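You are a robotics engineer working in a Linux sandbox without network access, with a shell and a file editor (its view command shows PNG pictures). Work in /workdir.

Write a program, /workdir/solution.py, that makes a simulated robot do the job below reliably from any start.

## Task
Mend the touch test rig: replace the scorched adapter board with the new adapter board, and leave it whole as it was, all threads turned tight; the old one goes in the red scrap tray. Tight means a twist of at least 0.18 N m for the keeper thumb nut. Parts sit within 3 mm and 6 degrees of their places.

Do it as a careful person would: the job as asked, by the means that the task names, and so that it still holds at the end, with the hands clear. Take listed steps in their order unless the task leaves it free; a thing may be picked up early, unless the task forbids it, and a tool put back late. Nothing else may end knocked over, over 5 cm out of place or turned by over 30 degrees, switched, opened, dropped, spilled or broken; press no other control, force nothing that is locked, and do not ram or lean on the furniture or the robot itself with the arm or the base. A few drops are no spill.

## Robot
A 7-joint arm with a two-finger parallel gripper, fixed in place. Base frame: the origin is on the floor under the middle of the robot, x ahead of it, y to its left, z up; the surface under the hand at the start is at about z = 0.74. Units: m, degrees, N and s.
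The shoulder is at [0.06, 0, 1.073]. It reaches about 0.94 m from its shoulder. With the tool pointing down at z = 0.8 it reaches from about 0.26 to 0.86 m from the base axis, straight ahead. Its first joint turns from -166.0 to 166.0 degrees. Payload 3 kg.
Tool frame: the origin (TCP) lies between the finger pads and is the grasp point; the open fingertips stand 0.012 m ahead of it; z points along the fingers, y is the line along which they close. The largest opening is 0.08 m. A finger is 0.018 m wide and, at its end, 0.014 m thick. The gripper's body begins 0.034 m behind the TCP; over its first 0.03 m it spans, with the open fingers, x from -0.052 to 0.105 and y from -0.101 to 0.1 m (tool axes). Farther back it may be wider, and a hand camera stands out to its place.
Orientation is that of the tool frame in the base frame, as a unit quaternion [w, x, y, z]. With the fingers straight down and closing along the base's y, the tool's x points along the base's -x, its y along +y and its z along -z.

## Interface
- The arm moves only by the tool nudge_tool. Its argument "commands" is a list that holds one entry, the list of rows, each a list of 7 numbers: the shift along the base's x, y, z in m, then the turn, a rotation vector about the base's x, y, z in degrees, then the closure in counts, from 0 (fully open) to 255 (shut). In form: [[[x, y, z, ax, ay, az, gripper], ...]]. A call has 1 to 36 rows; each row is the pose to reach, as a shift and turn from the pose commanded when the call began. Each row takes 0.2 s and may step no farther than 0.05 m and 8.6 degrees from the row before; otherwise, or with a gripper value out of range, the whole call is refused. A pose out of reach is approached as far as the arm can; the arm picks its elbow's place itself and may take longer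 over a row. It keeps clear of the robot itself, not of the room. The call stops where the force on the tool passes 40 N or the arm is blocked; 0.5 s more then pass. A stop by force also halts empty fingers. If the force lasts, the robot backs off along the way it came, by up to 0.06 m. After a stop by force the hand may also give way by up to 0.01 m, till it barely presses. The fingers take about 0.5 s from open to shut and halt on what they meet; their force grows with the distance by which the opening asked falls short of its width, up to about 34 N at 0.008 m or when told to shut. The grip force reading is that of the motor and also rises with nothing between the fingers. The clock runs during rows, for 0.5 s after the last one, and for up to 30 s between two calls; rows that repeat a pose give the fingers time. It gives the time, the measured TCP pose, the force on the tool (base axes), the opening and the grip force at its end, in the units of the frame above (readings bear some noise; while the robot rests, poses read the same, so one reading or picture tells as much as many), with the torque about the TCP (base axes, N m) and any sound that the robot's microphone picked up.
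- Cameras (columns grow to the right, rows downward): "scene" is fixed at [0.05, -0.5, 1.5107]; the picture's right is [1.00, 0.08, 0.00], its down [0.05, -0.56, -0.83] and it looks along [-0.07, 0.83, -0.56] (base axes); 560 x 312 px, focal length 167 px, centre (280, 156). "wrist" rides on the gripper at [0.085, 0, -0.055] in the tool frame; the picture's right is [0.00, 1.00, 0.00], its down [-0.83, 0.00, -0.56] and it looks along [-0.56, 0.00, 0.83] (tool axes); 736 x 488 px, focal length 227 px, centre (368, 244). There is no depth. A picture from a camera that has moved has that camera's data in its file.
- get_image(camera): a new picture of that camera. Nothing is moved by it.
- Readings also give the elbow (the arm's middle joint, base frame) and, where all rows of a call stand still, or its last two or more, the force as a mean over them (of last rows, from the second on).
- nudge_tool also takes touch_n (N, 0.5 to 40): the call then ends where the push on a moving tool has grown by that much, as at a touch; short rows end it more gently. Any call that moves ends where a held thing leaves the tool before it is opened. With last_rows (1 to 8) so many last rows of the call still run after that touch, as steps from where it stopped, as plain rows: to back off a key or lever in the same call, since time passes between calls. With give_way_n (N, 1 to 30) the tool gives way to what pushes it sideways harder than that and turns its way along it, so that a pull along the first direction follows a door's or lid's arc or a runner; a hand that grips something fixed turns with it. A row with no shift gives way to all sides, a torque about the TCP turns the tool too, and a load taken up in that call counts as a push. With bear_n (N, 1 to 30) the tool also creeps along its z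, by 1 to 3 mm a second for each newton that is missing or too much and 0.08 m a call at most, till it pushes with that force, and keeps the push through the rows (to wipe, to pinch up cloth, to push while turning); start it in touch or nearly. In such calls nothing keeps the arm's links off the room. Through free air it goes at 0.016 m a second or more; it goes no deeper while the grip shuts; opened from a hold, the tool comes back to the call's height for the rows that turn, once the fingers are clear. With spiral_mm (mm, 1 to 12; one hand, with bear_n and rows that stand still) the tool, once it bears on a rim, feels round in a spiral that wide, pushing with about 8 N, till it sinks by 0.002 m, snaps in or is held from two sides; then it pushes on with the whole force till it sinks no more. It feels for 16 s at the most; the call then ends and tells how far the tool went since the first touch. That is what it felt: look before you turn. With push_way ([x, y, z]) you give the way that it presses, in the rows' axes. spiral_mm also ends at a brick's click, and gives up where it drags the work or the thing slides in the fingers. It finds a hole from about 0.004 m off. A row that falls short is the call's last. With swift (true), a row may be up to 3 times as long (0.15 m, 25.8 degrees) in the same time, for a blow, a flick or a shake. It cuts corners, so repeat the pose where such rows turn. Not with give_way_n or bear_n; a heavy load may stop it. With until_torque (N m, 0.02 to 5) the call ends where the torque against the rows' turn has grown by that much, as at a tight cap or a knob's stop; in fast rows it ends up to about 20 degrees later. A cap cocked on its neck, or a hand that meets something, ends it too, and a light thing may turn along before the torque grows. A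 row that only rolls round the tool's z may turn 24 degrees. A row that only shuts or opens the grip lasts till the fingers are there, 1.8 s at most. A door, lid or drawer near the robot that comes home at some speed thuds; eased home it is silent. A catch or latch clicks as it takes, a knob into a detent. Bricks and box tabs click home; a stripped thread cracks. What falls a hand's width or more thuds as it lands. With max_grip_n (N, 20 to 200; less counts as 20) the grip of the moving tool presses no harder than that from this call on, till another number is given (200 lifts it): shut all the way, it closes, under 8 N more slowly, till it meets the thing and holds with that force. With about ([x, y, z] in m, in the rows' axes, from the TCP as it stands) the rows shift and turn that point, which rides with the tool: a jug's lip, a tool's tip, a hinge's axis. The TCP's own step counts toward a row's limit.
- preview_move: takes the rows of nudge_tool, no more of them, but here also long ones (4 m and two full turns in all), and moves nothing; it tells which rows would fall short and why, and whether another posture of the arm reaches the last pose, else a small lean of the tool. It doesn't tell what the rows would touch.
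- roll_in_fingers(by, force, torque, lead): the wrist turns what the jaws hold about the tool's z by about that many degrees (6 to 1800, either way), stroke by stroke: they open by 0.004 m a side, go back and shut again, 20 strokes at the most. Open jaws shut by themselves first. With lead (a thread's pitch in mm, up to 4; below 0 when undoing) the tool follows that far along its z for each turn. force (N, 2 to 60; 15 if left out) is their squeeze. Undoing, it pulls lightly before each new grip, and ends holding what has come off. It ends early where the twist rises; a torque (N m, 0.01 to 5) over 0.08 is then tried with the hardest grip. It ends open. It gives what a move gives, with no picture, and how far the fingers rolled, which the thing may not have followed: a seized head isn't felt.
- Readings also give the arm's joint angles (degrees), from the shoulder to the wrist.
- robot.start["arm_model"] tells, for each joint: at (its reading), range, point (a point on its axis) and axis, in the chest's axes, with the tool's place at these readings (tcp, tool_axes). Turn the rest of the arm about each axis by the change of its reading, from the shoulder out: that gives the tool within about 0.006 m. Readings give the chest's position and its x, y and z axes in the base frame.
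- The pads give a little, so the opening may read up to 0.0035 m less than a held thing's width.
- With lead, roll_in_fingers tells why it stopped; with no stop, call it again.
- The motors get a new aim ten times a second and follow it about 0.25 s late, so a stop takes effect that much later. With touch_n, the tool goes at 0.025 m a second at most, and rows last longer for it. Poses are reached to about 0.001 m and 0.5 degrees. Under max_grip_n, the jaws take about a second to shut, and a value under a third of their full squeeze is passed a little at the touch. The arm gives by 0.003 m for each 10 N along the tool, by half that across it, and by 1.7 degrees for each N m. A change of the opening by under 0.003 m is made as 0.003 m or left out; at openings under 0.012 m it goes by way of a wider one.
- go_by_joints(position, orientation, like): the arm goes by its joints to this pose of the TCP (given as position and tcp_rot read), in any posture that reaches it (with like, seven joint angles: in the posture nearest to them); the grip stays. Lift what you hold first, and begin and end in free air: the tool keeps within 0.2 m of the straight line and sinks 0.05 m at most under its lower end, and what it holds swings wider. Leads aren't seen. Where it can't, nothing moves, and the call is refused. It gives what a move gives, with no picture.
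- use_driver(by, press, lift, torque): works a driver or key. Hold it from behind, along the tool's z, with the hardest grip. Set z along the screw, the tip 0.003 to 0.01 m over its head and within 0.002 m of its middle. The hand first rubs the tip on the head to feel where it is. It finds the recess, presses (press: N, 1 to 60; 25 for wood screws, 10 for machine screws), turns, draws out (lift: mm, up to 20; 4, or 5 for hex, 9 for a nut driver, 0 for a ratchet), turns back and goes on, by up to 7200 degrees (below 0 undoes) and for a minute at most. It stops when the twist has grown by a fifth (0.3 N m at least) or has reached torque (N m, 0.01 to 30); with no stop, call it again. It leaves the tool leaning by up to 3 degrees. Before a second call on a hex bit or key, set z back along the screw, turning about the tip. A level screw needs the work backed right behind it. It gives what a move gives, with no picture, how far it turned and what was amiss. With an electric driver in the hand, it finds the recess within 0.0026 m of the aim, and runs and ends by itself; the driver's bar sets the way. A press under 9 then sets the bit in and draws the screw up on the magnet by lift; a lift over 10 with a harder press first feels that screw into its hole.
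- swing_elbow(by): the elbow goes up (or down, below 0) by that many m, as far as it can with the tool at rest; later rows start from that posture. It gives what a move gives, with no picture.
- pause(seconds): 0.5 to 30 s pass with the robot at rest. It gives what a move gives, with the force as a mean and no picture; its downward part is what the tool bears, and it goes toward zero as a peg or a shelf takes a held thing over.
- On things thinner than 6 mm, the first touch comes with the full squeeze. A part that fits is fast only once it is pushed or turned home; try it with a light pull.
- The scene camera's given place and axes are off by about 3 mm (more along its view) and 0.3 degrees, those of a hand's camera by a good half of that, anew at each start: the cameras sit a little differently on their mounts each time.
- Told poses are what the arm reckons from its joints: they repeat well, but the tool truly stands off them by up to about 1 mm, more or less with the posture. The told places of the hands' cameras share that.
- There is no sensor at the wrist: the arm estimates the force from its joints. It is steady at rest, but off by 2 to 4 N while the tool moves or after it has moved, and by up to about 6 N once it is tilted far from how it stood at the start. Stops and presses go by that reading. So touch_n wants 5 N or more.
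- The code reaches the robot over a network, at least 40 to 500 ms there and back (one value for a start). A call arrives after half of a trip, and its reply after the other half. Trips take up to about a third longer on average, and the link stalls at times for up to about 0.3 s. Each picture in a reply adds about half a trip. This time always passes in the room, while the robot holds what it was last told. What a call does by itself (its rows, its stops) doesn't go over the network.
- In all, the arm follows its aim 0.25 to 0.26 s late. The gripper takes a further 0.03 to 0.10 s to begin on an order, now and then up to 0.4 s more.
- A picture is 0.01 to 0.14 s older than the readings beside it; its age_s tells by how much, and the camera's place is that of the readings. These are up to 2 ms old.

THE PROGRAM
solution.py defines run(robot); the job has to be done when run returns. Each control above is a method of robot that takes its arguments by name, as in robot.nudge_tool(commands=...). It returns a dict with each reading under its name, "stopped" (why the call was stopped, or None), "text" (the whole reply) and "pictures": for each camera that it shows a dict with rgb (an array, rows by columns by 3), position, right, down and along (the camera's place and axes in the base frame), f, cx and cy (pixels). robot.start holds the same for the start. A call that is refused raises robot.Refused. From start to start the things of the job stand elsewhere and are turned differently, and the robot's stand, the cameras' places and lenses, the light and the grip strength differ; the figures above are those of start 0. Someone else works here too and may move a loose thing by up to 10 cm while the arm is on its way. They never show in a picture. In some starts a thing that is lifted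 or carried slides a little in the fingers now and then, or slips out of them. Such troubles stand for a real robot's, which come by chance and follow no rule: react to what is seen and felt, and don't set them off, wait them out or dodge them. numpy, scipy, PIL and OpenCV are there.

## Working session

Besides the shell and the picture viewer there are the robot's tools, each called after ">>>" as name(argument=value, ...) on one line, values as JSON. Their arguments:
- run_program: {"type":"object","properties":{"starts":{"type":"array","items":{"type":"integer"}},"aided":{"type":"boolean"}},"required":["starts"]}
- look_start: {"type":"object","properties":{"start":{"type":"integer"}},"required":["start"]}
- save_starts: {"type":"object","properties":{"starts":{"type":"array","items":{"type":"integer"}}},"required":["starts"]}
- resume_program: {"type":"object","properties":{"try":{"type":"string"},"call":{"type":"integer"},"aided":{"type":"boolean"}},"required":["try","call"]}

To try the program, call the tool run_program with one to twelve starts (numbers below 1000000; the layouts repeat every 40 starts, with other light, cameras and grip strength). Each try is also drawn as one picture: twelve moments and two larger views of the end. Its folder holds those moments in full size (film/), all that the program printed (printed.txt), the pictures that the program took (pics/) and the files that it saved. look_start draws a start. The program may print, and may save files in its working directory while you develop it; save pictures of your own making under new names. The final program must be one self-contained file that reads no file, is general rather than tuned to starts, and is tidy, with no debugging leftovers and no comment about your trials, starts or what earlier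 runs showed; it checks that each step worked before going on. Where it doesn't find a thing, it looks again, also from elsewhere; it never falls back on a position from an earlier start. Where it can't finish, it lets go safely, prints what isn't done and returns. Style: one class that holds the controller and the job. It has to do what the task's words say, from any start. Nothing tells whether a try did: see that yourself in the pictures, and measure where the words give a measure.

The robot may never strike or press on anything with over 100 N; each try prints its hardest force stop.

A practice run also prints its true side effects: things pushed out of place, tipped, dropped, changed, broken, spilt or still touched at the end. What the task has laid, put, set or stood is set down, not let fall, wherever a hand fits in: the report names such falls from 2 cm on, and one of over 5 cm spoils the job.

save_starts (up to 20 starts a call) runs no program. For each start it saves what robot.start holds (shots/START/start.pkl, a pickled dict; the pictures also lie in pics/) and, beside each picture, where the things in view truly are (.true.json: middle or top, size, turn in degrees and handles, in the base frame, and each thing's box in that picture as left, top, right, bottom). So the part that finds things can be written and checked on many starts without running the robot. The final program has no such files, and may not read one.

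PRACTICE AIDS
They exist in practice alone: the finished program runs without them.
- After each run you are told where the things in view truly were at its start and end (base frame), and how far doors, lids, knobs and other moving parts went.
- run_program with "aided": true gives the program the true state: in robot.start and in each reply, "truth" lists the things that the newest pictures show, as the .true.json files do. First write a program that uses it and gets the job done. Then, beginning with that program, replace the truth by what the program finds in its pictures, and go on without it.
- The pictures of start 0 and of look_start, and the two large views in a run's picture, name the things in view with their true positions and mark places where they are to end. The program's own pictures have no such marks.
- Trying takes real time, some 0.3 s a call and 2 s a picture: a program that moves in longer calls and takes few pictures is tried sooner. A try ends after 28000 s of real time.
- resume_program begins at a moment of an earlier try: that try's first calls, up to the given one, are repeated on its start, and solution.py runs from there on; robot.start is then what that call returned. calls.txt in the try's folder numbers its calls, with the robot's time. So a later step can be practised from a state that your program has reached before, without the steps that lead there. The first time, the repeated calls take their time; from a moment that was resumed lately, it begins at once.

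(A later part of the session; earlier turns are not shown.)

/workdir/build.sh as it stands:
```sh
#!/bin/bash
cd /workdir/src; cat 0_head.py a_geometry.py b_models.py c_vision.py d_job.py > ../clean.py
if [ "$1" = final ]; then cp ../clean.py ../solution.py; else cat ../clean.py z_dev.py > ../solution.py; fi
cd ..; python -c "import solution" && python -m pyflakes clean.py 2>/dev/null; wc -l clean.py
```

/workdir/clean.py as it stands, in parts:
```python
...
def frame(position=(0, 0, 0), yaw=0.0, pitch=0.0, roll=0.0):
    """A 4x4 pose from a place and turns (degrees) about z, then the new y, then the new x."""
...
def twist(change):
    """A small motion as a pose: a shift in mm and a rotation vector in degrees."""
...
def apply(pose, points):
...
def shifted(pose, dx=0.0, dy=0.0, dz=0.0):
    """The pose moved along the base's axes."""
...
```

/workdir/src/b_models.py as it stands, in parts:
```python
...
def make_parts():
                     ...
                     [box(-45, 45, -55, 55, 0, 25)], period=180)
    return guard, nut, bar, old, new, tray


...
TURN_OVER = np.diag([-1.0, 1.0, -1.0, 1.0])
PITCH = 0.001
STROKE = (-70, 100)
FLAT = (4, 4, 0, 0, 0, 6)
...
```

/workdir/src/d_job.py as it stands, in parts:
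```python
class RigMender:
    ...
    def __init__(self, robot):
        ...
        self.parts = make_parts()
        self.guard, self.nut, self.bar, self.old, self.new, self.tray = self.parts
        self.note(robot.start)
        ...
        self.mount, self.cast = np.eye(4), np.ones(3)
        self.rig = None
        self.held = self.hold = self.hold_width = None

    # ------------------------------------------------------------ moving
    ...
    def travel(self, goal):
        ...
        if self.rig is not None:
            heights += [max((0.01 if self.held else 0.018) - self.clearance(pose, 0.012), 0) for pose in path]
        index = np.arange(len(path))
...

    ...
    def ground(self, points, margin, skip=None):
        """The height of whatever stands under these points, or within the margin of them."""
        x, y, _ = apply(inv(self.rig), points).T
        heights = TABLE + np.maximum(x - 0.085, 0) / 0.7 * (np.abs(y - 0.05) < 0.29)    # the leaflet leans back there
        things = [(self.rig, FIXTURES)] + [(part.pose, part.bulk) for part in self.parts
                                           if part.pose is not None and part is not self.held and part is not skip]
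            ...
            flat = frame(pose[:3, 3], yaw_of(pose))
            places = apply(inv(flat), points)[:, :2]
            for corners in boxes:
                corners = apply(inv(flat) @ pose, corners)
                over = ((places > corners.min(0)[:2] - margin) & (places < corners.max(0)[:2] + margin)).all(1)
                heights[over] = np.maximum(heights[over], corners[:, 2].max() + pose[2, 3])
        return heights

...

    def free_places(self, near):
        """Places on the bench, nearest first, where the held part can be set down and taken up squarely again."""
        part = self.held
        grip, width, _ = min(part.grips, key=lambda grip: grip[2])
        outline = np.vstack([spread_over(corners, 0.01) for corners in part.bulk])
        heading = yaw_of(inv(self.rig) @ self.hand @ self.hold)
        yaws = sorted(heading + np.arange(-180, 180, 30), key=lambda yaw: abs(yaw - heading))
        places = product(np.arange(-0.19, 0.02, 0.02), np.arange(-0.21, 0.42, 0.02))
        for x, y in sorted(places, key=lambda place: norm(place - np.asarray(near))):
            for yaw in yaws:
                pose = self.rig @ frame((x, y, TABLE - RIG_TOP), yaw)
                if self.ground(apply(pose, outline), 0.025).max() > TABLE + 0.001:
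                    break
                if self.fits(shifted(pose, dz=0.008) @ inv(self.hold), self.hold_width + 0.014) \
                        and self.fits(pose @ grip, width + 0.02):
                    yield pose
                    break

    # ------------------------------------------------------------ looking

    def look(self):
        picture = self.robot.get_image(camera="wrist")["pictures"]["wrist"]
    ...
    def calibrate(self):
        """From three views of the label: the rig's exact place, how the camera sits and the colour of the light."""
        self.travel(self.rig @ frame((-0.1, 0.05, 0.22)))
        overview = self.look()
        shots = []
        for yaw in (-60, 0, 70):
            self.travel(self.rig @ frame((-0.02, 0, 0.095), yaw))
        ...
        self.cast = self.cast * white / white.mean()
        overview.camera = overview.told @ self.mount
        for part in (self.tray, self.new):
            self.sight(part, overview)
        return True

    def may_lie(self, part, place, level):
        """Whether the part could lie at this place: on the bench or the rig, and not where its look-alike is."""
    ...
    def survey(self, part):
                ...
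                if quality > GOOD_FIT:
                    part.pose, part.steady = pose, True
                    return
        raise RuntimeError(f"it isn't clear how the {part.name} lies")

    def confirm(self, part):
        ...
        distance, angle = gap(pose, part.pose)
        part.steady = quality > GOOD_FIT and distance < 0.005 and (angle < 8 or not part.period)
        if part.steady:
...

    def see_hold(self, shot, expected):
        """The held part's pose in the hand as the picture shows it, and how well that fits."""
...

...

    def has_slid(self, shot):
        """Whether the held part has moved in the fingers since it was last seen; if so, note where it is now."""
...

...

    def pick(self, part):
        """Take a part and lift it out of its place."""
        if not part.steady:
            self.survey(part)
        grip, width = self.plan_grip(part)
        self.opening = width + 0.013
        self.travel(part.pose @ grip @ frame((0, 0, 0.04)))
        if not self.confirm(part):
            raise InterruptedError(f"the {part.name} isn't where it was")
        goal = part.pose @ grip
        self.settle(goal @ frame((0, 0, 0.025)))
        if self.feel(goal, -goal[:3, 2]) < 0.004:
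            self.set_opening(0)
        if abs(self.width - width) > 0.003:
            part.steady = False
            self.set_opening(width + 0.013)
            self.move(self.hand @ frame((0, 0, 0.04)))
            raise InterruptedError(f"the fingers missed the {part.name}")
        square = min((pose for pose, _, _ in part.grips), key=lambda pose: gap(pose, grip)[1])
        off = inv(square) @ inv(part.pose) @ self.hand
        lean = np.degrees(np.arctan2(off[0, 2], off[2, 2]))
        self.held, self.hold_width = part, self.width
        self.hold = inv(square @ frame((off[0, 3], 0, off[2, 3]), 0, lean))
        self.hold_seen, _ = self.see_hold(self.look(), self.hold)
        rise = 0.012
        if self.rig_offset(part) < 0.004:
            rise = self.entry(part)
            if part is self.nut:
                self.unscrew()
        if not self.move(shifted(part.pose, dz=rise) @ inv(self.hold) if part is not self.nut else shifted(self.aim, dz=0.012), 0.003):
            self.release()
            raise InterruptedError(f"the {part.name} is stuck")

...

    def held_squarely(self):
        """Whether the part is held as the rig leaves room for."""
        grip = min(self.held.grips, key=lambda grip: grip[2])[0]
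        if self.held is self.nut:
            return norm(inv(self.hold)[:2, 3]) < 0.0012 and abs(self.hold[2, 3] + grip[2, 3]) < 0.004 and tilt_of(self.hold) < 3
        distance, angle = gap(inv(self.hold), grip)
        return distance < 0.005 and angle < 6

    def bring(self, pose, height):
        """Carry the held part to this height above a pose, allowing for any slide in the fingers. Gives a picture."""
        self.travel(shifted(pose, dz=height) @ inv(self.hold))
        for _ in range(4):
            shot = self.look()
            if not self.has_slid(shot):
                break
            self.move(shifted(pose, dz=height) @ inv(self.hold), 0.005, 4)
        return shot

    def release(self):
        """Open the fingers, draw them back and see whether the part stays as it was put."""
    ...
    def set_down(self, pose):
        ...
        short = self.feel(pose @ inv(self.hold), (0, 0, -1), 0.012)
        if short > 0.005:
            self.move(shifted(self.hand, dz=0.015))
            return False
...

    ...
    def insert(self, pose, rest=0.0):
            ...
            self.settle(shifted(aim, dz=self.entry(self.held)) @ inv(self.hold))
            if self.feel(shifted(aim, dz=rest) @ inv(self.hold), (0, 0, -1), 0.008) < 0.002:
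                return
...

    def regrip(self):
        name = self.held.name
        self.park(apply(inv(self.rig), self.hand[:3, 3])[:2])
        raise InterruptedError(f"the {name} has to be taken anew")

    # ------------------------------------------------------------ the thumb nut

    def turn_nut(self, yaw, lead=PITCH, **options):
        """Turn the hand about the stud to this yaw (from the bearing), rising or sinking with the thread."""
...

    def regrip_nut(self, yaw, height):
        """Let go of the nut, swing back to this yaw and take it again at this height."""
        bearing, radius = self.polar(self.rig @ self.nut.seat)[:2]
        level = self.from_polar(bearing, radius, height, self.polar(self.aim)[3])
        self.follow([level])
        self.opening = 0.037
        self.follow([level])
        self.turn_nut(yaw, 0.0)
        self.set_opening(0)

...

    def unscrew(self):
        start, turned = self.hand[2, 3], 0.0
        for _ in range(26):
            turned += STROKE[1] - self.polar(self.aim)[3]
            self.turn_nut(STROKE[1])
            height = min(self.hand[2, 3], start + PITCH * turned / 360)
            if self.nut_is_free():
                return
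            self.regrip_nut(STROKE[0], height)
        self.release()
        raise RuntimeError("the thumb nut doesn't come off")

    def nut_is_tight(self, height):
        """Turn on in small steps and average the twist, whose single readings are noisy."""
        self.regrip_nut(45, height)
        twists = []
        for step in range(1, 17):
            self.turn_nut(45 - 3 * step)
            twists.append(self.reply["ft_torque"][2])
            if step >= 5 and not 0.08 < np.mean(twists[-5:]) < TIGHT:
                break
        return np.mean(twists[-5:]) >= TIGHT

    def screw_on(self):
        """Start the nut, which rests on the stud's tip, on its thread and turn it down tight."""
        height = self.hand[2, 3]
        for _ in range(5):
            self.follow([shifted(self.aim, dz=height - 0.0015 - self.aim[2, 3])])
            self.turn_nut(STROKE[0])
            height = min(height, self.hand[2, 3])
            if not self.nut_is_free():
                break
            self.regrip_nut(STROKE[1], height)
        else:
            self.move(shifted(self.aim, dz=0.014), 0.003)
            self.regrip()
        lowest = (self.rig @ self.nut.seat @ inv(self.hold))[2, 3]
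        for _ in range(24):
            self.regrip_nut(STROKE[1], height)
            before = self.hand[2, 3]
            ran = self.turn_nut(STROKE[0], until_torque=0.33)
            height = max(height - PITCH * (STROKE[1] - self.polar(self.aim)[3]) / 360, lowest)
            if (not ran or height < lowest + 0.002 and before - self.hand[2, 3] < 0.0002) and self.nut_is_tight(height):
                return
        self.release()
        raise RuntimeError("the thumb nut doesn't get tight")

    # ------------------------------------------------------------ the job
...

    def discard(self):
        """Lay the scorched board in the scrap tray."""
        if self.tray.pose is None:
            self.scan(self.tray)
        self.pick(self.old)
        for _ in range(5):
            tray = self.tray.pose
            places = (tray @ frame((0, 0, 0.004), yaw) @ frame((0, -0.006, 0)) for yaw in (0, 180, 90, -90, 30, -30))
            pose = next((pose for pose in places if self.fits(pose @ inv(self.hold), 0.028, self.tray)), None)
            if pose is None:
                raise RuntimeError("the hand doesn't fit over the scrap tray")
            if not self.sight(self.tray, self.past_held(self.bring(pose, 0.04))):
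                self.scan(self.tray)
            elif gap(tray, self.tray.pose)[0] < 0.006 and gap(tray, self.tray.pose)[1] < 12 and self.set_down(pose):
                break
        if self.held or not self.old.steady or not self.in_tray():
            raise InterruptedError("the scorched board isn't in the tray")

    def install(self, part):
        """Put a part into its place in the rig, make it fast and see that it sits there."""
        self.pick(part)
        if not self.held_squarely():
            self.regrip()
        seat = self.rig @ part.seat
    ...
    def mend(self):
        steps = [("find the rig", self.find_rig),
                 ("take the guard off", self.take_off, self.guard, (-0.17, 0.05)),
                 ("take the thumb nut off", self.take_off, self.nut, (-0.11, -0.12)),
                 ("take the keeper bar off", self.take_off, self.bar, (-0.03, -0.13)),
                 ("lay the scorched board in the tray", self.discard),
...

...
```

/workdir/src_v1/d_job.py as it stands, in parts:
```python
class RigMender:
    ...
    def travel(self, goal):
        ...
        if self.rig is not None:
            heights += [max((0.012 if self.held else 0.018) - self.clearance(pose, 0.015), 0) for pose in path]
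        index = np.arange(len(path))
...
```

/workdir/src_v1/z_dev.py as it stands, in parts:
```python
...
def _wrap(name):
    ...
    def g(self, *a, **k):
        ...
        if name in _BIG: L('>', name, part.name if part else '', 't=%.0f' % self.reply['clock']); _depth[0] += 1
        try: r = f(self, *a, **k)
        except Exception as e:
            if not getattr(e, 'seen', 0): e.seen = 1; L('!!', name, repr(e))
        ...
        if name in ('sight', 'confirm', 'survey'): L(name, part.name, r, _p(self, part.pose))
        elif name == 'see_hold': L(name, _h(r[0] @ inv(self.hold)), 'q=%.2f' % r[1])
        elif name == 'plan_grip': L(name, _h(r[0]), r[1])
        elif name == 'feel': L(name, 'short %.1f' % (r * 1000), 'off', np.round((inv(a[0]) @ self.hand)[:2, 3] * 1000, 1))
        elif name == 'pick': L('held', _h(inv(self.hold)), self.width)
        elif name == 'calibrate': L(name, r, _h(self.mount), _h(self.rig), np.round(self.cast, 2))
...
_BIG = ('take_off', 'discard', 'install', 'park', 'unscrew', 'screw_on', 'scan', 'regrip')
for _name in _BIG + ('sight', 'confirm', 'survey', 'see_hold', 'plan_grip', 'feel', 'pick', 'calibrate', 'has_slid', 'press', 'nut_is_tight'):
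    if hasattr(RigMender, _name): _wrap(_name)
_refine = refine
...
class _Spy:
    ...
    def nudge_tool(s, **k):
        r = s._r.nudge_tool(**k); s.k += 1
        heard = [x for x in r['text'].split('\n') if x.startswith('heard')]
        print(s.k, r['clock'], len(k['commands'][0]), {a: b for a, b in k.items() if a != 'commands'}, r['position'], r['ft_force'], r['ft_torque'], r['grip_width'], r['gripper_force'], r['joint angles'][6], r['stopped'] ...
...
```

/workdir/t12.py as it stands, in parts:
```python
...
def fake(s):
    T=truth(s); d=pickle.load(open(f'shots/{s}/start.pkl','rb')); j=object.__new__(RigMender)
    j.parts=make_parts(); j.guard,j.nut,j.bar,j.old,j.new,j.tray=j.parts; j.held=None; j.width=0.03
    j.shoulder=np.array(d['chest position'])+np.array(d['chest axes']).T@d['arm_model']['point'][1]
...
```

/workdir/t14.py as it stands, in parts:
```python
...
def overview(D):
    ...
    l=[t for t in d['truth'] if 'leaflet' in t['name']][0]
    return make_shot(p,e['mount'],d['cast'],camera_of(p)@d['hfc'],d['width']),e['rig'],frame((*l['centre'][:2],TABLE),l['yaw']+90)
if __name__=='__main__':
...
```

View /workdir/v/a.png

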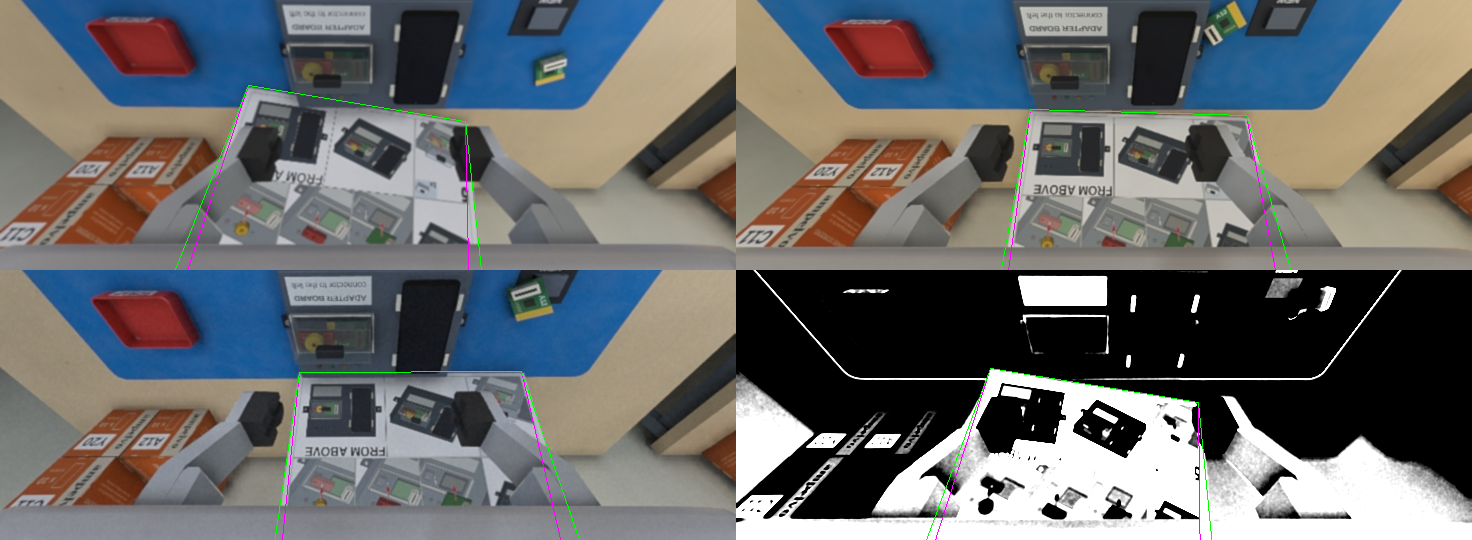

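```bash
cd /workdir; cat > ed.py <<'E'
import re
class Ed:
    def __init__(s,p): s.p='/workdir/src/'+p; s.s=open(s.p).read()
    def rep(s,a,b):
        assert s.s.count(a)==1,(s.s.count(a),a); s.s=s.s.replace(a,b)
    def method(s,name,new):
        i=s.s.index('    def %s('%name); m=re.search(r'\n\n(    def |    # ---|\ndef )',s.s[i:]); j=i+m.start()
        s.s=s.s[:i]+new.strip('\n')+s.s[j:] if new.strip() else s.s[:i]+s.s[j+2:]
    def func(s,name,new):
        i=s.s.index('\ndef %s('%name)+1; m=re.search(r'\n\n\n',s.s[i:]); j=i+m.start() if m else len(s.s)-1
        s.s=s.s[:i]+new.strip('\n')+s.s[j:]
    def save(s): open(s.p,'w').write(s.s)
E
python - <<'E'
from ed import Ed
e=Ed('b_models.py')
e.rep("    return guard, nut, bar, old, new, tray\n",'''    sheet = np.array([(x, y, z) for x, z in ((-0.096, 0), (0.096, 0.265)) for y in (-0.21, 0.21)])
    leaflet = make_part("leaflet", ("white",), [("white", sheet)],
                        [box(x, 100, -215, 215, 0, 1.4 * (x + 106)) for x in range(-100, 90, 10)])
    return guard, nut, bar, old, new, tray, leaflet
''')
e.save()
e=Ed('d_job.py')
e.rep("self.guard, self.nut, self.bar, self.old, self.new, self.tray = self.parts","self.guard, self.nut, self.bar, self.old, self.new, self.tray, self.leaflet = self.parts")
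e.rep('''        x, y, _ = apply(inv(self.rig), points).T
        heights = TABLE + np.maximum(x - 0.085, 0) / 0.7 * (np.abs(y - 0.05) < 0.29)    # the leaflet leans back there
''','''        heights = np.full(len(points), TABLE)
''')
e.rep('''            places = apply(inv(flat), points)[:, :2]
            for corners in boxes:
                corners = apply(inv(flat) @ pose, corners)
                over = ((places > corners.min(0)[:2] - margin) & (places < corners.max(0)[:2] + margin)).all(1)
                heights[over] = np.maximum(heights[over], corners[:, 2].max() + pose[2, 3])
''','''            places, boxes = apply(inv(flat), points)[:, None, :2], apply(inv(flat) @ pose, boxes)
            low, high = boxes.min(1), boxes.max(1)
            over = ((places > low[:, :2] - margin) & (places < high[:, :2] + margin)).all(2)
            heights = np.maximum(heights, (over * (high[:, 2] + pose[2, 3])).max(1))
''')
e.rep('''        for part in (self.tray, self.new):
            self.sight(part, overview)
        return True
''','''        self.find_leaflet(overview)
        for part in (self.tray, self.new):
            self.sight(part, overview)
        return True

    def find_leaflet(self, shot):
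        """Find the leaflet that stands behind the rig, so as to keep the hand off it."""
        poses = [self.rig @ frame((x, y, TABLE - RIG_TOP), yaw) for x, y, yaw in product(
            np.arange(0.18, 0.31, 0.03), np.arange(-0.12, 0.21, 0.04), range(-20, 21, 10))]
        pose = max(poses, key=lambda pose: agreement(self.leaflet, shot, pose))
        change, _ = align(self.leaflet, [shot], lambda change, _: inv(shot.camera) @ pose @ twist(change),
                          (20, 20, 0, 0, 0, 6), (20, 14, 8, 4))
        self.leaflet.pose = pose @ twist(change)
''')
e.save()
E
./build.sh; cat > t15.py <<'E'
exec(open('/workdir/t14.py').read().split("if __name__")[0])
import time
for D in sorted(glob.glob('/workdir/runs/01[67]*')):
    sh,rig,L=overview(D); j=object.__new__(RigMender); j.rig=rig; j.leaflet=PARTS['leaflet']; t=time.time(); j.find_leaflet(sh)
    E=inv(L)@j.leaflet.pose; print(D[-11:],np.round(E[:2,3]*1e3),round(yaw_of(E),1),round(agreement(j.leaflet,sh,j.leaflet.pose),2),'%.1fs'%(time.time()-t))
E
python t15.py
```

```text
1016 clean.py
/016_start1 [ 1. 47.] 11.9 0.66 0.1s
016_start17 [  3. -71.] -0.7 0.65 0.1s
016_start36 [ 15. -90.] 0.4 0.58 0.1s
/016_start6 [ 3. -2.] -0.2 0.7 0.1s
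/017_start0 [1. 1.] 0.8 0.69 0.1s
017_start10 [-33.  72.] 1.1 0.69 0.1s
017_start11 [-14.  47.] -14.0 0.71 0.1s
017_start12 [-29. -15.] -14.2 0.64 0.1s
017_start13 [  4. -17.] -0.5 0.6 0.1s
017_start14 [ 23. 135.] 1.8 0.63 0.1s
017_start15 [ 6. 64.] 0.4 0.74 0.1s
/017_start2 [ 5. -3.] -0.6 0.71 0.1s
/017_start3 [-23.  93.] -6.9 0.67 0.1s
/017_start5 [6. 9.] -0.1 0.76 0.1s
/017_start7 [-42. -32.] -13.2 0.65 0.1s
/017_start9 [-21. -49.] -9.8 0.63 0.1s
```

```bash
cd /workdir; python - <<'E'
from ed import Ed
e=Ed('b_models.py')
i=e.s.index("    sheet = np.array"); j=e.s.index("    return guard, nut, bar, old, new, tray, leaflet\n")
e.s=e.s[:i]+e.s[j:].replace("tray, leaflet","tray",1)
e.rep("PALM = ","LEAFLET_SLOPE = 1.4\nPALM = ")
e.save()
e=Ed('d_job.py')
e.rep("self.tray, self.leaflet = self.parts","self.tray = self.parts")
e.rep("        self.rig = None\n        self.held","        self.rig = None\n        self.leaflet = ([0.0], [0.085])\n        self.held")
e.rep('''        heights = np.full(len(points), TABLE)
''','''        x, y, _ = apply(inv(self.rig), points).T
        heights = TABLE + LEAFLET_SLOPE * np.maximum(x + margin - np.interp(y, *self.leaflet), 0)
''')
e.rep("self.travel(self.rig @ frame((-0.1, 0.05, 0.22)))","self.travel(self.rig @ frame((-0.05, 0.05, 0.22)))")
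e.method('find_leaflet','''
    def find_leaflet(self, shot):
        """Note the line (x for each y of the rig's frame) at which the leaflet behind the rig rises from the bench."""
        paper = cv2.morphologyEx((shot.colours["white"] * shot.free > 0.5).astype(np.uint8), cv2.MORPH_OPEN, np.ones((3, 3)))
        _, labels, stats, _ = cv2.connectedComponentsWithStats(paper)
        pixels = np.argwhere(paper * (stats[labels, cv2.CC_STAT_AREA] > 600))[:, ::-1]
        x, y, _ = apply(inv(self.rig), on_level(shot, pixels, TABLE)).T
        across = np.arange(-0.4, 0.5, 0.01)
        self.leaflet = across, [x[(np.abs(y - at) < 0.02) & (x > 0.05)].min(initial=0.22) - 0.005 for at in across]
''')
e.save()
E
./build.sh; cat > t15.py <<'E'
exec(open('/workdir/t14.py').read().split("if __name__")[0])
for D in sorted(glob.glob('/workdir/runs/01[67]*')):
    sh,rig,L=overview(D); j=object.__new__(RigMender); j.rig=rig; j.find_leaflet(sh)
    P=apply(inv(rig)@L,[(-0.096,y,0) for y in np.linspace(-0.21,0.21,9)])
    ys=np.array(j.leaflet[0])[np.array(j.leaflet[1])<0.2]
    print(D[-11:],np.round((np.interp(P[:,1],*j.leaflet)-P[:,0])*1e3),np.round(P[[0,-1],:2]*1e3).tolist(),np.round([ys.min(),ys.max()],2))
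E
python t15.py
```

```text
1016 clean.py
/016_start1 [  1.  -5.   5.  16.   5.  -4.  -7. -28. -39.] [[76.0, -161.0], [165.0, 250.0]] [-0.4   0.49]
016_start17 [-3. -3. -2. -1. -1. -0. -5. -4. -3.] [[130.0, -90.0], [146.0, 330.0]] [-0.13  0.38]
016_start36 [ 3. 11. 11. 12. 12.  8. -0.  0.  1.] [[114.0, -81.0], [114.0, 339.0]] [-0.4   0.49]
/016_start6 [-2. -9. -7. -7. -9. -9. -9. -9. -6.] [[103.0, -158.0], [199.0, 251.0]] [-0.2   0.25]
/017_start0 [  1.  13.  -3.  -9. -13. -13. -13.   2.  -4.] [[95.0, -94.0], [219.0, 307.0]] [-0.15  0.25]
017_start10 [-31. -32. -33. -36. -37. -37. -38. -39. -39.] [[157.0, -241.0], [164.0, 179.0]] [-0.4   0.49]
017_start11 [  6.  19. -10. -10.  -6.  -3.  -3.   6.  19.] [[209.0, -229.0], [106.0, 178.0]] [-0.14  0.28]
017_start12 [ 6. -4. -2. -3. -3. -4. -5. -2. 41.] [[196.0, -154.0], [174.0, 265.0]] [-0.15  0.24]
017_start13 [ -4.  -9.  -6.  -6.  -5.  -5.  -4.  -3. -45.] [[128.0, -142.0], [171.0, 276.0]] [-0.4   0.49]
017_start14 [-2. -3. -2. -1. 23. 21. 21. 25.  4.] [[94.0, -218.0], [109.0, 201.0]] [-0.4   0.25]
017_start15 [ 2.  0. -1. -2. -1. -1. -3. -4. -2.] [[150.0, -190.0], [179.0, 229.0]] [-0.22  0.24]
/017_start2 [-1. -4. -4. -6. -5. -4. -6. -5. 28.] [[122.0, -121.0], [187.0, 294.0]] [-0.15  0.25]
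/017_start3 [-63. -57. -51. -44. -38. -32. -25.   0. -13.] [[191.0, -269.0], [139.0, 148.0]] [-0.4   0.49]
/017_start5 [60. 65. -4. -2. -1. -3. -1.  7. -1.] [[155.0, -215.0], [112.0, 203.0]] [-0.15  0.24]
/017_start7 [-87. -76. -64. -52. -40. -28.  -1.  -4.   2.] [[213.0, -162.0], [120.0, 248.0]] [-0.4   0.49]
/017_start9 [-4. -5. -6. -7. -7. -8. -6. -7. 12.] [[173.0, -133.0], [203.0, 286.0]] [-0.15  0.25]
```

```bash
cd /workdir; python - <<'E'
from ed import Ed
e=Ed('d_job.py')
e.method('find_leaflet','''
    def find_leaflet(self, shot):
        """Note the line (x for each y of the rig's frame) at which the leaflet behind the rig rises from the bench."""
        paper = cv2.morphologyEx((shot.colours["white"] * shot.free > 0.5).astype(np.uint8), cv2.MORPH_OPEN, np.ones((5, 5)))
        _, labels, stats, _ = cv2.connectedComponentsWithStats(paper)
        pixels = np.argwhere(paper * (stats[labels, cv2.CC_STAT_AREA] > 400))[:, ::-1]
        places = apply(inv(self.rig), on_level(shot, pixels, TABLE))[:, :2]
        places = places[(np.abs(places - (0.17, 0.03)) < (0.11, 0.37)).all(1)]
        if len(places) > 500:
            plan = np.zeros((200, 50), np.uint8)
            fill(plan, (places + (0, 0.5)) / 0.005, 1)
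            plan[:, -1] = 1
            self.leaflet = np.arange(200) * 0.005 - 0.5, cv2.erode(plan.argmax(1) * 0.005, np.ones((7, 1))).ravel()
''')
e.save()
E
./build.sh; python t15.py
```

```text
1020 clean.py
/016_start1 [  4.  -2.  -8. -11. -16. -22. -28. -31. -35.] [[76.0, -161.0], [165.0, 250.0]] [-0.23  0.42]
016_start17 [-0.  0.  1. -1.  2. -0. -2.  1. -1.] [[130.0, -90.0], [146.0, 330.0]] [-0.12  0.38]
016_start36 [11. 11.  6.  6.  6.  6.  6.  6.  6.] [[114.0, -81.0], [114.0, 339.0]] [-0.36  0.42]
/016_start6 [ 2. -5. -2. -4. -4. -3. -5. -2. -0.] [[103.0, -158.0], [199.0, 251.0]] [-0.2   0.25]
/017_start0 [ 5. -5. -6. -7. -7. -8. -8. 17. 26.] [[95.0, -94.0], [219.0, 307.0]] [-0.15  0.25]
017_start10 [-27. -28. -29. -29. -30. -31. -32. -33. -34.] [[157.0, -241.0], [164.0, 179.0]] [-0.36  0.42]
017_start11 [36. 49. -6. -5. -2.  0.  3. 11. 24.] [[209.0, -229.0], [106.0, 178.0]] [-0.14  0.23]
017_start12 [49.  2. -0.  2. -0. -2.  0.  3. 71.] [[196.0, -154.0], [174.0, 265.0]] [-0.15  0.24]
017_start13 [  2.  -3.  -9. -14. -19. -25. -30. -36. -41.] [[128.0, -142.0], [171.0, 276.0]] [-0.36  0.42]
017_start14 [ 1. -1.  2.  5.  4.  7. 10. 13. 16.] [[94.0, -218.0], [109.0, 201.0]] [-0.3   0.24]
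017_start15 [ 5.  2.  3.  4.  1.  2.  3. -0.  1.] [[150.0, -190.0], [179.0, 229.0]] [-0.21  0.24]
/017_start2 [ 3.  0. -3. -1. -3. -3. -1.  1. 58.] [[122.0, -121.0], [187.0, 294.0]] [-0.15  0.24]
/017_start3 [-61. -54. -48. -41. -35. -29. -22. -16.  -9.] [[191.0, -269.0], [139.0, 148.0]] [-0.36  0.42]
/017_start5 [90. 95.  1.  1.  1.  2.  2.  8.  8.] [[155.0, -215.0], [112.0, 203.0]] [-0.15  0.24]
/017_start7 [-83. -71. -60. -48. -36. -25. -13.  -1.  10.] [[213.0, -162.0], [120.0, 248.0]] [-0.36  0.42]
/017_start9 [ 2. -2. -0. -4. -3. -2. -5. -4. 42.] [[173.0, -133.0], [203.0, 286.0]] [-0.15  0.24]
```

```bash
cd /workdir; sed -i "s/e\['mount'\],d\['cast'\]/e['mount'],e['cast']/" t14.py; python t15.py | cut -c1-70; python - <<'E'
exec(open('/workdir/t14.py').read().split("if __name__")[0])
ims=[]
for n in ('017_start7','017_start5'):
    sh,rig,L=overview('/workdir/runs/'+n); ims.append(np.hstack([full(sh)[200:450],np.dstack([(sh.colours['white']*255).astype(np.uint8)]*3)[200:450]]))
    print(sh.image[330,620],sh.image[100,368],sh.image[340,440])
cv2.imwrite('/workdir/v/a.png',np.vstack(ims))
E
```

```text
/016_start1 [ 4. -2. -3. -4. -1. -2. -3. -4. 78.] [[76.0, -161.0], [16
016_start17 [-0.  3.  1. -1.  2. -0. -2.  1. -1.] [[130.0, -90.0], [14
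016_start36 [11. 11. 11.  6.  6.  6.  6.  1.  1.] [[114.0, -81.0], [11
/016_start6 [ 7. -2. -3. -4. -6. -8. -5. -7. -6.] [[103.0, -158.0], [1
/017_start0 [ 5. -5. -6. -7. -7. -8. -8. 17. 26.] [[95.0, -94.0], [219
017_start10 [ 3.  2.  1.  1. -0. -1. -2. -3.  1.] [[157.0, -241.0], [1
017_start11 [36. 49. -3. -5. -2.  0.  3. 11. 24.] [[209.0, -229.0], [1
017_start12 [49.  2. -0.  2. -0. -2.  0.  3. 71.] [[196.0, -154.0], [1
017_start13 [ 2. -3. -6. -4. -4. -5. -0. -1. 74.] [[128.0, -142.0], [1
017_start14 [ 1. -1.  2.  1.  4.  7. 10. 13. 16.] [[94.0, -218.0], [10
017_start15 [ 5.  2. -2. -1.  1. -3. -2. -0. -4.] [[150.0, -190.0], [1
/017_start2 [ 3.  0. -3. -1. -3. -3. -1. -2. 58.] [[122.0, -121.0], [1
/017_start3 [-1.  1. -3. -1.  0.  0. -2.  4. 11.] [[191.0, -269.0], [1
/017_start5 [90. 95.  1.  1.  1.  2.  7.  8. 13.] [[155.0, -215.0], [1
/017_start7 [32. -6. -5. -3. -1.  0.  2. -1.  5.] [[213.0, -162.0], [1
/017_start9 [ 2. -2. -0. -4. -3. -2. -5. -4. 42.] [[173.0, -133.0], [2
[0.902782  0.7945852 0.6143596] [0.91400445 0.8111343  0.6746921 ] [1.0583607 1.0360081 1.0410225]
[1.0555855 0.9259065 0.718969 ] [1.0380377  0.9124397  0.74901056] [1.099789  1.0800267 1.0710864]
```

View /workdir/v/a.png

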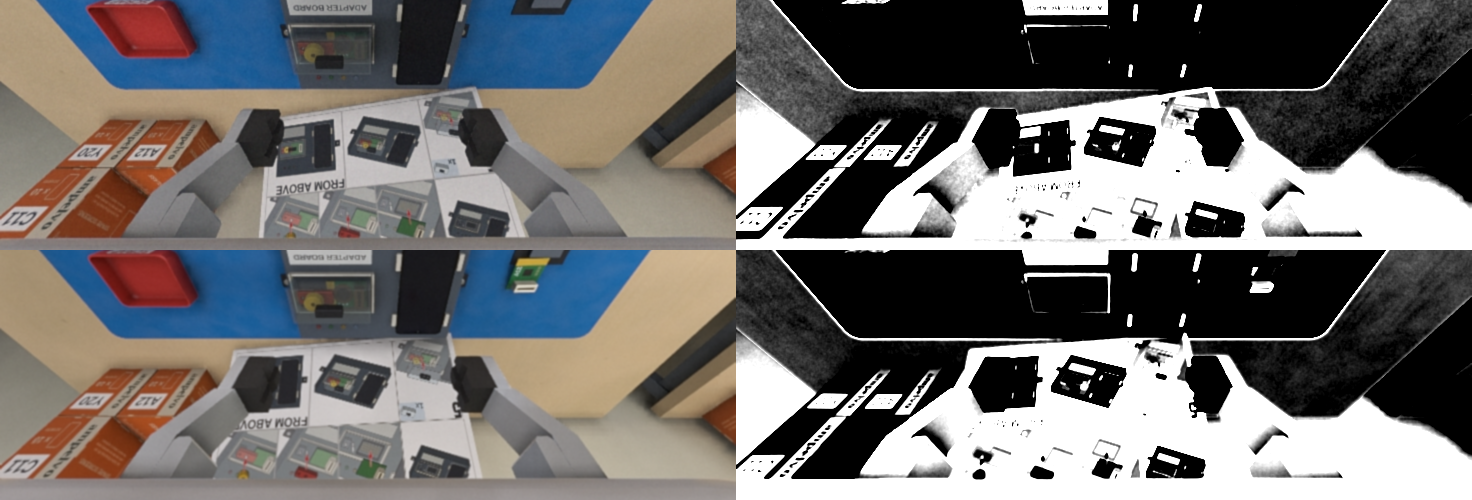

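```bash
cd /workdir; python - <<'E'
from ed import Ed
e=Ed('d_job.py')
e.rep('shot.colours["white"] * shot.free > 0.5','shot.colours["white"] * shot.free > 0.9')
e.rep("max((0.01 if self.held else 0.018)","max((0.012 if self.held else 0.018)")
e.rep('''        self.travel(self.rig @ frame((-0.05, 0.05, 0.22)))
        overview = self.look()
        shots = []
''','''        shots = []
''')
e.rep('''        overview.camera = overview.told @ self.mount
        self.find_leaflet(overview)
        for part in (self.tray, self.new):
            self.sight(part, overview)
        return True
''','''        return True

    def look_round(self):
        """Find the rig, and from high above it whatever stands around it."""
        self.find_rig()
        self.travel(self.within_reach(self.rig @ frame((-0.05, 0.05, 0.22))))
        shot = self.look()
        self.find_leaflet(shot)
        for part in (self.tray, self.new):
            self.sight(part, shot)
''')
e.rep('("find the rig", self.find_rig)','("find the rig", self.look_round)')
e.method('free_places','''
    def free_places(self, near):
        """Places, nearest first, where the held part can be set down and taken up squarely again: on the bench and,
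        for the small parts, on the rig's label."""
        part, grip = self.held, self.held.grips[0]
        outline = np.vstack([spread_over(corners, 0.01) for corners in part.bulk])
        heading = yaw_of(inv(self.rig) @ self.hand @ self.hold)
        yaws = sorted(heading + np.arange(-180, 180, 30), key=lambda yaw: abs(yaw - heading))
        places = list(product(np.arange(-0.21, 0.0, 0.02), np.arange(-0.2, 0.42, 0.02), [TABLE - RIG_TOP]))
        if part is self.nut or part is self.bar:
            places += [(-0.068, y, 0.0) for y in (-0.036, 0.03)]
        for place in sorted(places, key=lambda place: norm(place - np.asarray(near))):
            for yaw in yaws:
                pose = self.rig @ frame(place, yaw)
                if self.ground(apply(pose, outline), 0.025 if place[2] else 0.012).max() < pose[2, 3] + 0.001 \\
                        and self.fits(shifted(pose, dz=0.008) @ inv(self.hold), self.hold_width + 0.014) \\
                        and self.fits(pose @ grip.pose, grip.width + 0.016) \\
                        and self.reachable(shifted(pose, *(0.015 * self.rig[:3, 0])) @ grip.pose):
                    yield pose
                    break
''')
e.rep('''                    part.pose, part.steady = pose, True
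''','''                    part.pose, part.quality, part.steady = pose, quality, True
''')
e.rep("part.steady = quality > GOOD_FIT and distance < 0.005","part.steady = quality > min(0.66, part.quality - 0.1) and distance < 0.005")
e.method('has_slid','')
e.method('see_hold','''
    def see_hold(self, shot):
        """Note how the held part sits in the fingers by now: as it was taken, sunk straight down, or turned as well."""
        def fit(changes, spread, tries):
            starts = sorted((twist(change) @ self.hold for change in changes),
                            key=lambda start: -agreement(self.held, shot, shot.hand @ start))
            for start in starts[:tries]:
                change, met = align(self.held, [shot], lambda change, _: view @ twist(change) @ start, spread, (4, 3, 2))
                quality = np.sqrt(met * agreement(self.held, shot, shot.hand @ twist(change) @ start))
                yield quality, twist(change * (1, 0, 1, 0, 1, 0)) @ start

        view = inv(shot.camera) @ shot.hand
        quality, hold = next(fit([(0, 0, z, 0, 0, 0) for z in range(-12, 7, 2)], SUNK, 1))
        if quality < 0.8:
            changes = [(x, 0, z, 0, lean, 0) for x, z, lean in product(range(-9, 10, 3), range(-12, 4, 3), range(-30, 31, 10))]
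            turned = max(fit(changes, TURNED, 4), key=lambda found: found[0])
            distance, angle = gap(turned[1], hold)
            if turned[0] > quality + 0.1 and (distance > 0.0055 or angle > 4):
                quality, hold = turned
        if quality > GOOD_FIT:
            self.hold = hold
''')
e.method('pick','''
    def pick(self, part):
        """Take a part and lift it out of its place."""
        if not part.steady:
            self.survey(part)
        grip, hand, opening = self.plan_grip(part)
        self.opening = opening
        self.travel(part.pose @ hand @ frame((0, 0, 0.04)))
        if not self.confirm(part):
            raise InterruptedError(f"the {part.name} isn't where it was")
        goal = part.pose @ hand
        self.settle(goal @ frame((0, 0, 0.025)))
        if self.feel(goal, -goal[:3, 2]) < 0.004:
            self.set_opening(0)
        if abs(self.width - grip.width) > 0.003:
            part.steady = False
            self.set_opening(opening)
            self.move(self.hand @ frame((0, 0, 0.04)))
            raise InterruptedError(f"the fingers missed the {part.name}")
        off = inv(goal) @ self.hand
        self.held, self.hold_width = part, self.width
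        self.hold = inv(hand @ frame((off[0, 3], 0, off[2, 3]), 0, np.degrees(np.arctan2(off[0, 2], off[2, 2]))))
        height = part.pose[2, 3] + 0.012
        if self.rig_offset(part) < 0.004:
            height = max(height, (self.rig @ part.seat)[2, 3] + self.entry(part))
            if part is self.nut:
                self.unscrew()
        if not self.move(shifted(self.aim, dz=height - (self.aim @ self.hold)[2, 3]), 0.003):
            self.release()
            raise InterruptedError(f"the {part.name} is stuck")
''')
e.method('held_squarely','''
    def held_squarely(self):
        """Whether the part is held as the rig leaves room for."""
        off = inv(self.held.grips[0].pose) @ inv(self.hold)
        if self.held is self.nut:
            return norm(off[:2, 3]) < 0.0015 and -0.004 < off[2, 3] < 0.007 and tilt_of(off) < 3
        return norm(off[:2, 3]) < 0.004 and -0.004 < off[2, 3] < 0.008 and gap(off, np.eye(4))[1] < 6
''')
e.method('bring','''
    def bring(self, pose, height):
        """Carry the held part to this height above a pose, allowing for any slide in the fingers. Gives a picture."""
        above = shifted(pose, dz=height)
        self.travel(above @ inv(self.hold))
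        shot = self.look()
        self.see_hold(shot)
        if gap(self.hand @ self.hold, above)[0] > 0.003:
            self.move(above @ inv(self.hold), 0.005, 4)
        return shot
''')
e.rep("        if short > 0.005:\n","        if short > 0.006:\n")
e.method('park','''
    def park(self, near=None):
        """Set the held part down on a free place near this one (in the rig's frame), or near where it is."""
        if near is None:
            near = (inv(self.rig) @ self.hand @ self.hold)[:3, 3]
        taken = []
        for pose in self.free_places(near):
            if any(gap(pose, other)[0] < 0.05 for other in taken):
                continue
            shot = self.past_held(self.bring(pose, 0.02))
            floor = apply(inv(shot.camera) @ pose, spread_over(self.held.bulk[0] * (1.3, 1.3, 0), 0.003))
            pixels = project(shot, floor)[None]
            busy = sum(sample(shot.colours[colour], pixels) for colour in ("red", "green", "yellow"))
            if (busy * sample(shot.free, pixels) > 0.7).mean() < 0.08 and self.set_down(pose):
                return
            taken.append(pose)
            if len(taken) == 5:
                break
        raise RuntimeError(f"there is no room to set the {self.held.name} down")
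''')
e.rep("(0, 0, -1), 0.008) < 0.002:","(0, 0, -1), 0.008) < 0.0025:")
e.method('regrip','''
    def regrip(self):
        name = self.held.name
        self.park()
        raise InterruptedError(f"the {name} has to be taken anew")
''')
e.method('turn_nut','''
    def over_stud(self, yaw, height):
        """The hand's pose on the stud's axis, at this yaw from the bearing."""
        return self.from_polar(*self.polar(self.rig @ self.nut.seat)[:2], height, yaw)

    def turn_nut(self, yaw, turn=12.5, **options):
        """Turn the nut till the hand has this yaw, rising or sinking with the thread."""
        height, now = self.polar(self.aim)[2:4]
        return self.move(self.over_stud(yaw, height + PITCH * (yaw - now) / 360), turn=turn, **options)
''')
e.method('regrip_nut','''
    def regrip_nut(self, yaw, height):
        """Let go of the nut, swing back to this yaw and take it again at this height."""
        self.opening = NUT_OPEN
        self.follow([self.over_stud(self.polar(self.aim)[3], height)] * 2)
        self.move(self.over_stud(yaw, height), turn=22)
        self.set_opening(0)
''')
e.method('unscrew','''
    def unscrew(self):
        start, turned = self.hand[2, 3], 0.0
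        for _ in range(26):
            turned += STROKE[1] - self.polar(self.aim)[3]
            self.turn_nut(STROKE[1])
            if self.nut_is_free():
                return
            self.regrip_nut(STROKE[0], start + min(PITCH * turned / 360, THREAD))
        self.release()
        raise RuntimeError("the thumb nut doesn't come off")
''')
e.method('nut_is_tight','''
    def nut_is_tight(self, height):
        """Whether the nut bears the twist asked for, twice. The torque reading drifts, so the twist is taken as its
        drop when the jaws let go; and it comes and goes with the nut's ribs, so the strokes differ in length."""
        twists = []
        for stroke in (12, 20, 28, 16, 24, 32):
            self.regrip_nut(45, height)
            self.turn_nut(45 - stroke, 4)
            loaded = self.reply["ft_torque"][2]
            self.set_opening(NUT_OPEN)
            twists = sorted(twists + [loaded - self.reply["ft_torque"][2]])
            if len(twists) > 1 and (twists[-2] >= TIGHT or twists[-1] < TIGHT / 2):
                break
        return twists[-2] >= TIGHT
''')
e.method('screw_on','''
    def screw_on(self):
        """Start the nut, which rests on the stud's tip, on its thread and turn it down tight."""
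        height = self.hand[2, 3]
        for _ in range(5):
            self.follow([shifted(self.aim, dz=height - 0.0015 - self.aim[2, 3])])
            self.turn_nut(STROKE[0])
            if not self.nut_is_free():
                break
            self.follow([shifted(self.aim, dz=height - 0.0005 - self.aim[2, 3])])
            self.regrip_nut(STROKE[1], height)
        else:
            self.move(shifted(self.aim, dz=0.014), 0.003)
            self.regrip()
        lowest, left = (self.rig @ self.nut.seat @ self.nut.grips[0].pose)[2, 3], THREAD
        for _ in range(22):
            self.regrip_nut(STROKE[1], lowest + left)
            ran = self.turn_nut(STROKE[0], until_torque=0.33)
            left = max(left - PITCH * (STROKE[1] - self.polar(self.aim)[3]) / 360, 0.0)
            if not (ran and left) and self.nut_is_tight(lowest + left):
                return
        self.release()
        raise InterruptedError("the thumb nut doesn't get tight")
''')
e.method('discard','''
    def discard(self):
        """Lay the scorched board in the scrap tray."""
        if self.tray.pose is None:
            self.scan(self.tray)
        if not self.old.steady:
            self.survey(self.old)
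        if self.in_tray():
            return
        self.pick(self.old)
        for _ in range(5):
            tray = self.tray.pose
            places = (tray @ frame((0, 0, 0.004), yaw) @ frame((0, -0.006, 0)) for yaw in (0, 180, 90, -90, 30, -30))
            pose = next((pose for pose in places if self.fits(pose @ inv(self.hold), self.hold_width + 0.014, self.tray)), None)
            if pose is None:
                self.regrip()
            if not self.sight(self.tray, self.past_held(self.bring(pose, 0.034))):
                self.scan(self.tray)
            elif gap(tray, self.tray.pose)[0] < 0.006 and gap(tray, self.tray.pose)[1] < 12 and self.set_down(pose):
                break
        if self.held or not self.old.steady or not self.in_tray():
            raise InterruptedError("the scorched board isn't in the tray")
''')
e.rep("self.park(apply(inv(self.rig), self.hand[:3, 3])[:2])\n                return step","self.park()\n                return step")
e.rep("self.park(apply(inv(self.rig), self.hand[:3, 3])[:2])","self.park()")
e.rep("self.guard, (-0.17, 0.05))","self.guard, (-0.16, 0, -0.036))")
e.rep("self.nut, (-0.11, -0.12))","self.nut, (-0.07, -0.04, 0))")
e.rep("self.bar, (-0.03, -0.13))","self.bar, (-0.07, 0.03, 0))")
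e.save()
e=Ed('b_models.py')
e.rep("PITCH = 0.001\n","PITCH, THREAD = 0.001, 0.006\nNUT_OPEN = 0.037\n")
e.save()
e=Ed('z_dev.py')
e.rep("        try: r = f(self, *a, **k)\n","        before = self.hold\n        try: r = f(self, *a, **k)\n")
e.rep("L(name, _h(r[0] @ inv(self.hold)), 'q=%.2f' % r[1])","L(name, _h(self.hold @ inv(before)), 'SAME' if self.hold is before else 'SLID' if gap(self.hold, before)[0] > 0.002 else '')")
e.rep("L(name, _h(r[0]), r[1])","L(name, _h(r[1]), r[2])")
e.rep("        elif name == 'pick':","        elif name == 'find_leaflet': L(name, np.round(np.interp(np.arange(-0.3, 0.41, 0.1), *self.leaflet) * 1000))\n        elif name == 'pick':")
e.rep("'has_slid', 'press', 'nut_is_tight'):\n    if hasattr","'find_leaflet', 'press', 'nut_is_tight'):\n    if hasattr")
e.rep("        heard = [","        if k['commands'][0][-1][6] < 200 and getattr(s, 'shut', 0) and len(k['commands'][0]) == 2 and not np.any(k['commands'][0][-1][:6]) and r['grip_width'] < 0.0385 and r['grip_width'] > 0.035: L('twist %.2f' % (s.tz - r['ft_torque'][2]))\n        s.shut, s.tz = k['commands'][0][-1][6] > 254, r['ft_torque'][2]\n        heard = [")
e.save()
E
./build.sh; sed -i 's/has_slid/SLID|SAME/' lg.sh; sed -i "s/j.held=None;/j.held=None; j.leaflet=([0.],[0.13]);/" t12.py; python t12.py | grep -E "^(16|22|24|39|17) "
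```

```text
1023 clean.py
16 [ 63. 241.] 67 0 NONE 1s
17 [-49. 222.] -140 0 grip0 x-10 z5 rot[ 0. -5.]
22 [ 60. 220.] 172 0 grip3 z7 rot[-8.  5.]
24 [ 58. 221.] -145 0 NONE 1s
39 [ 38. 248.] -117 0 grip2
```

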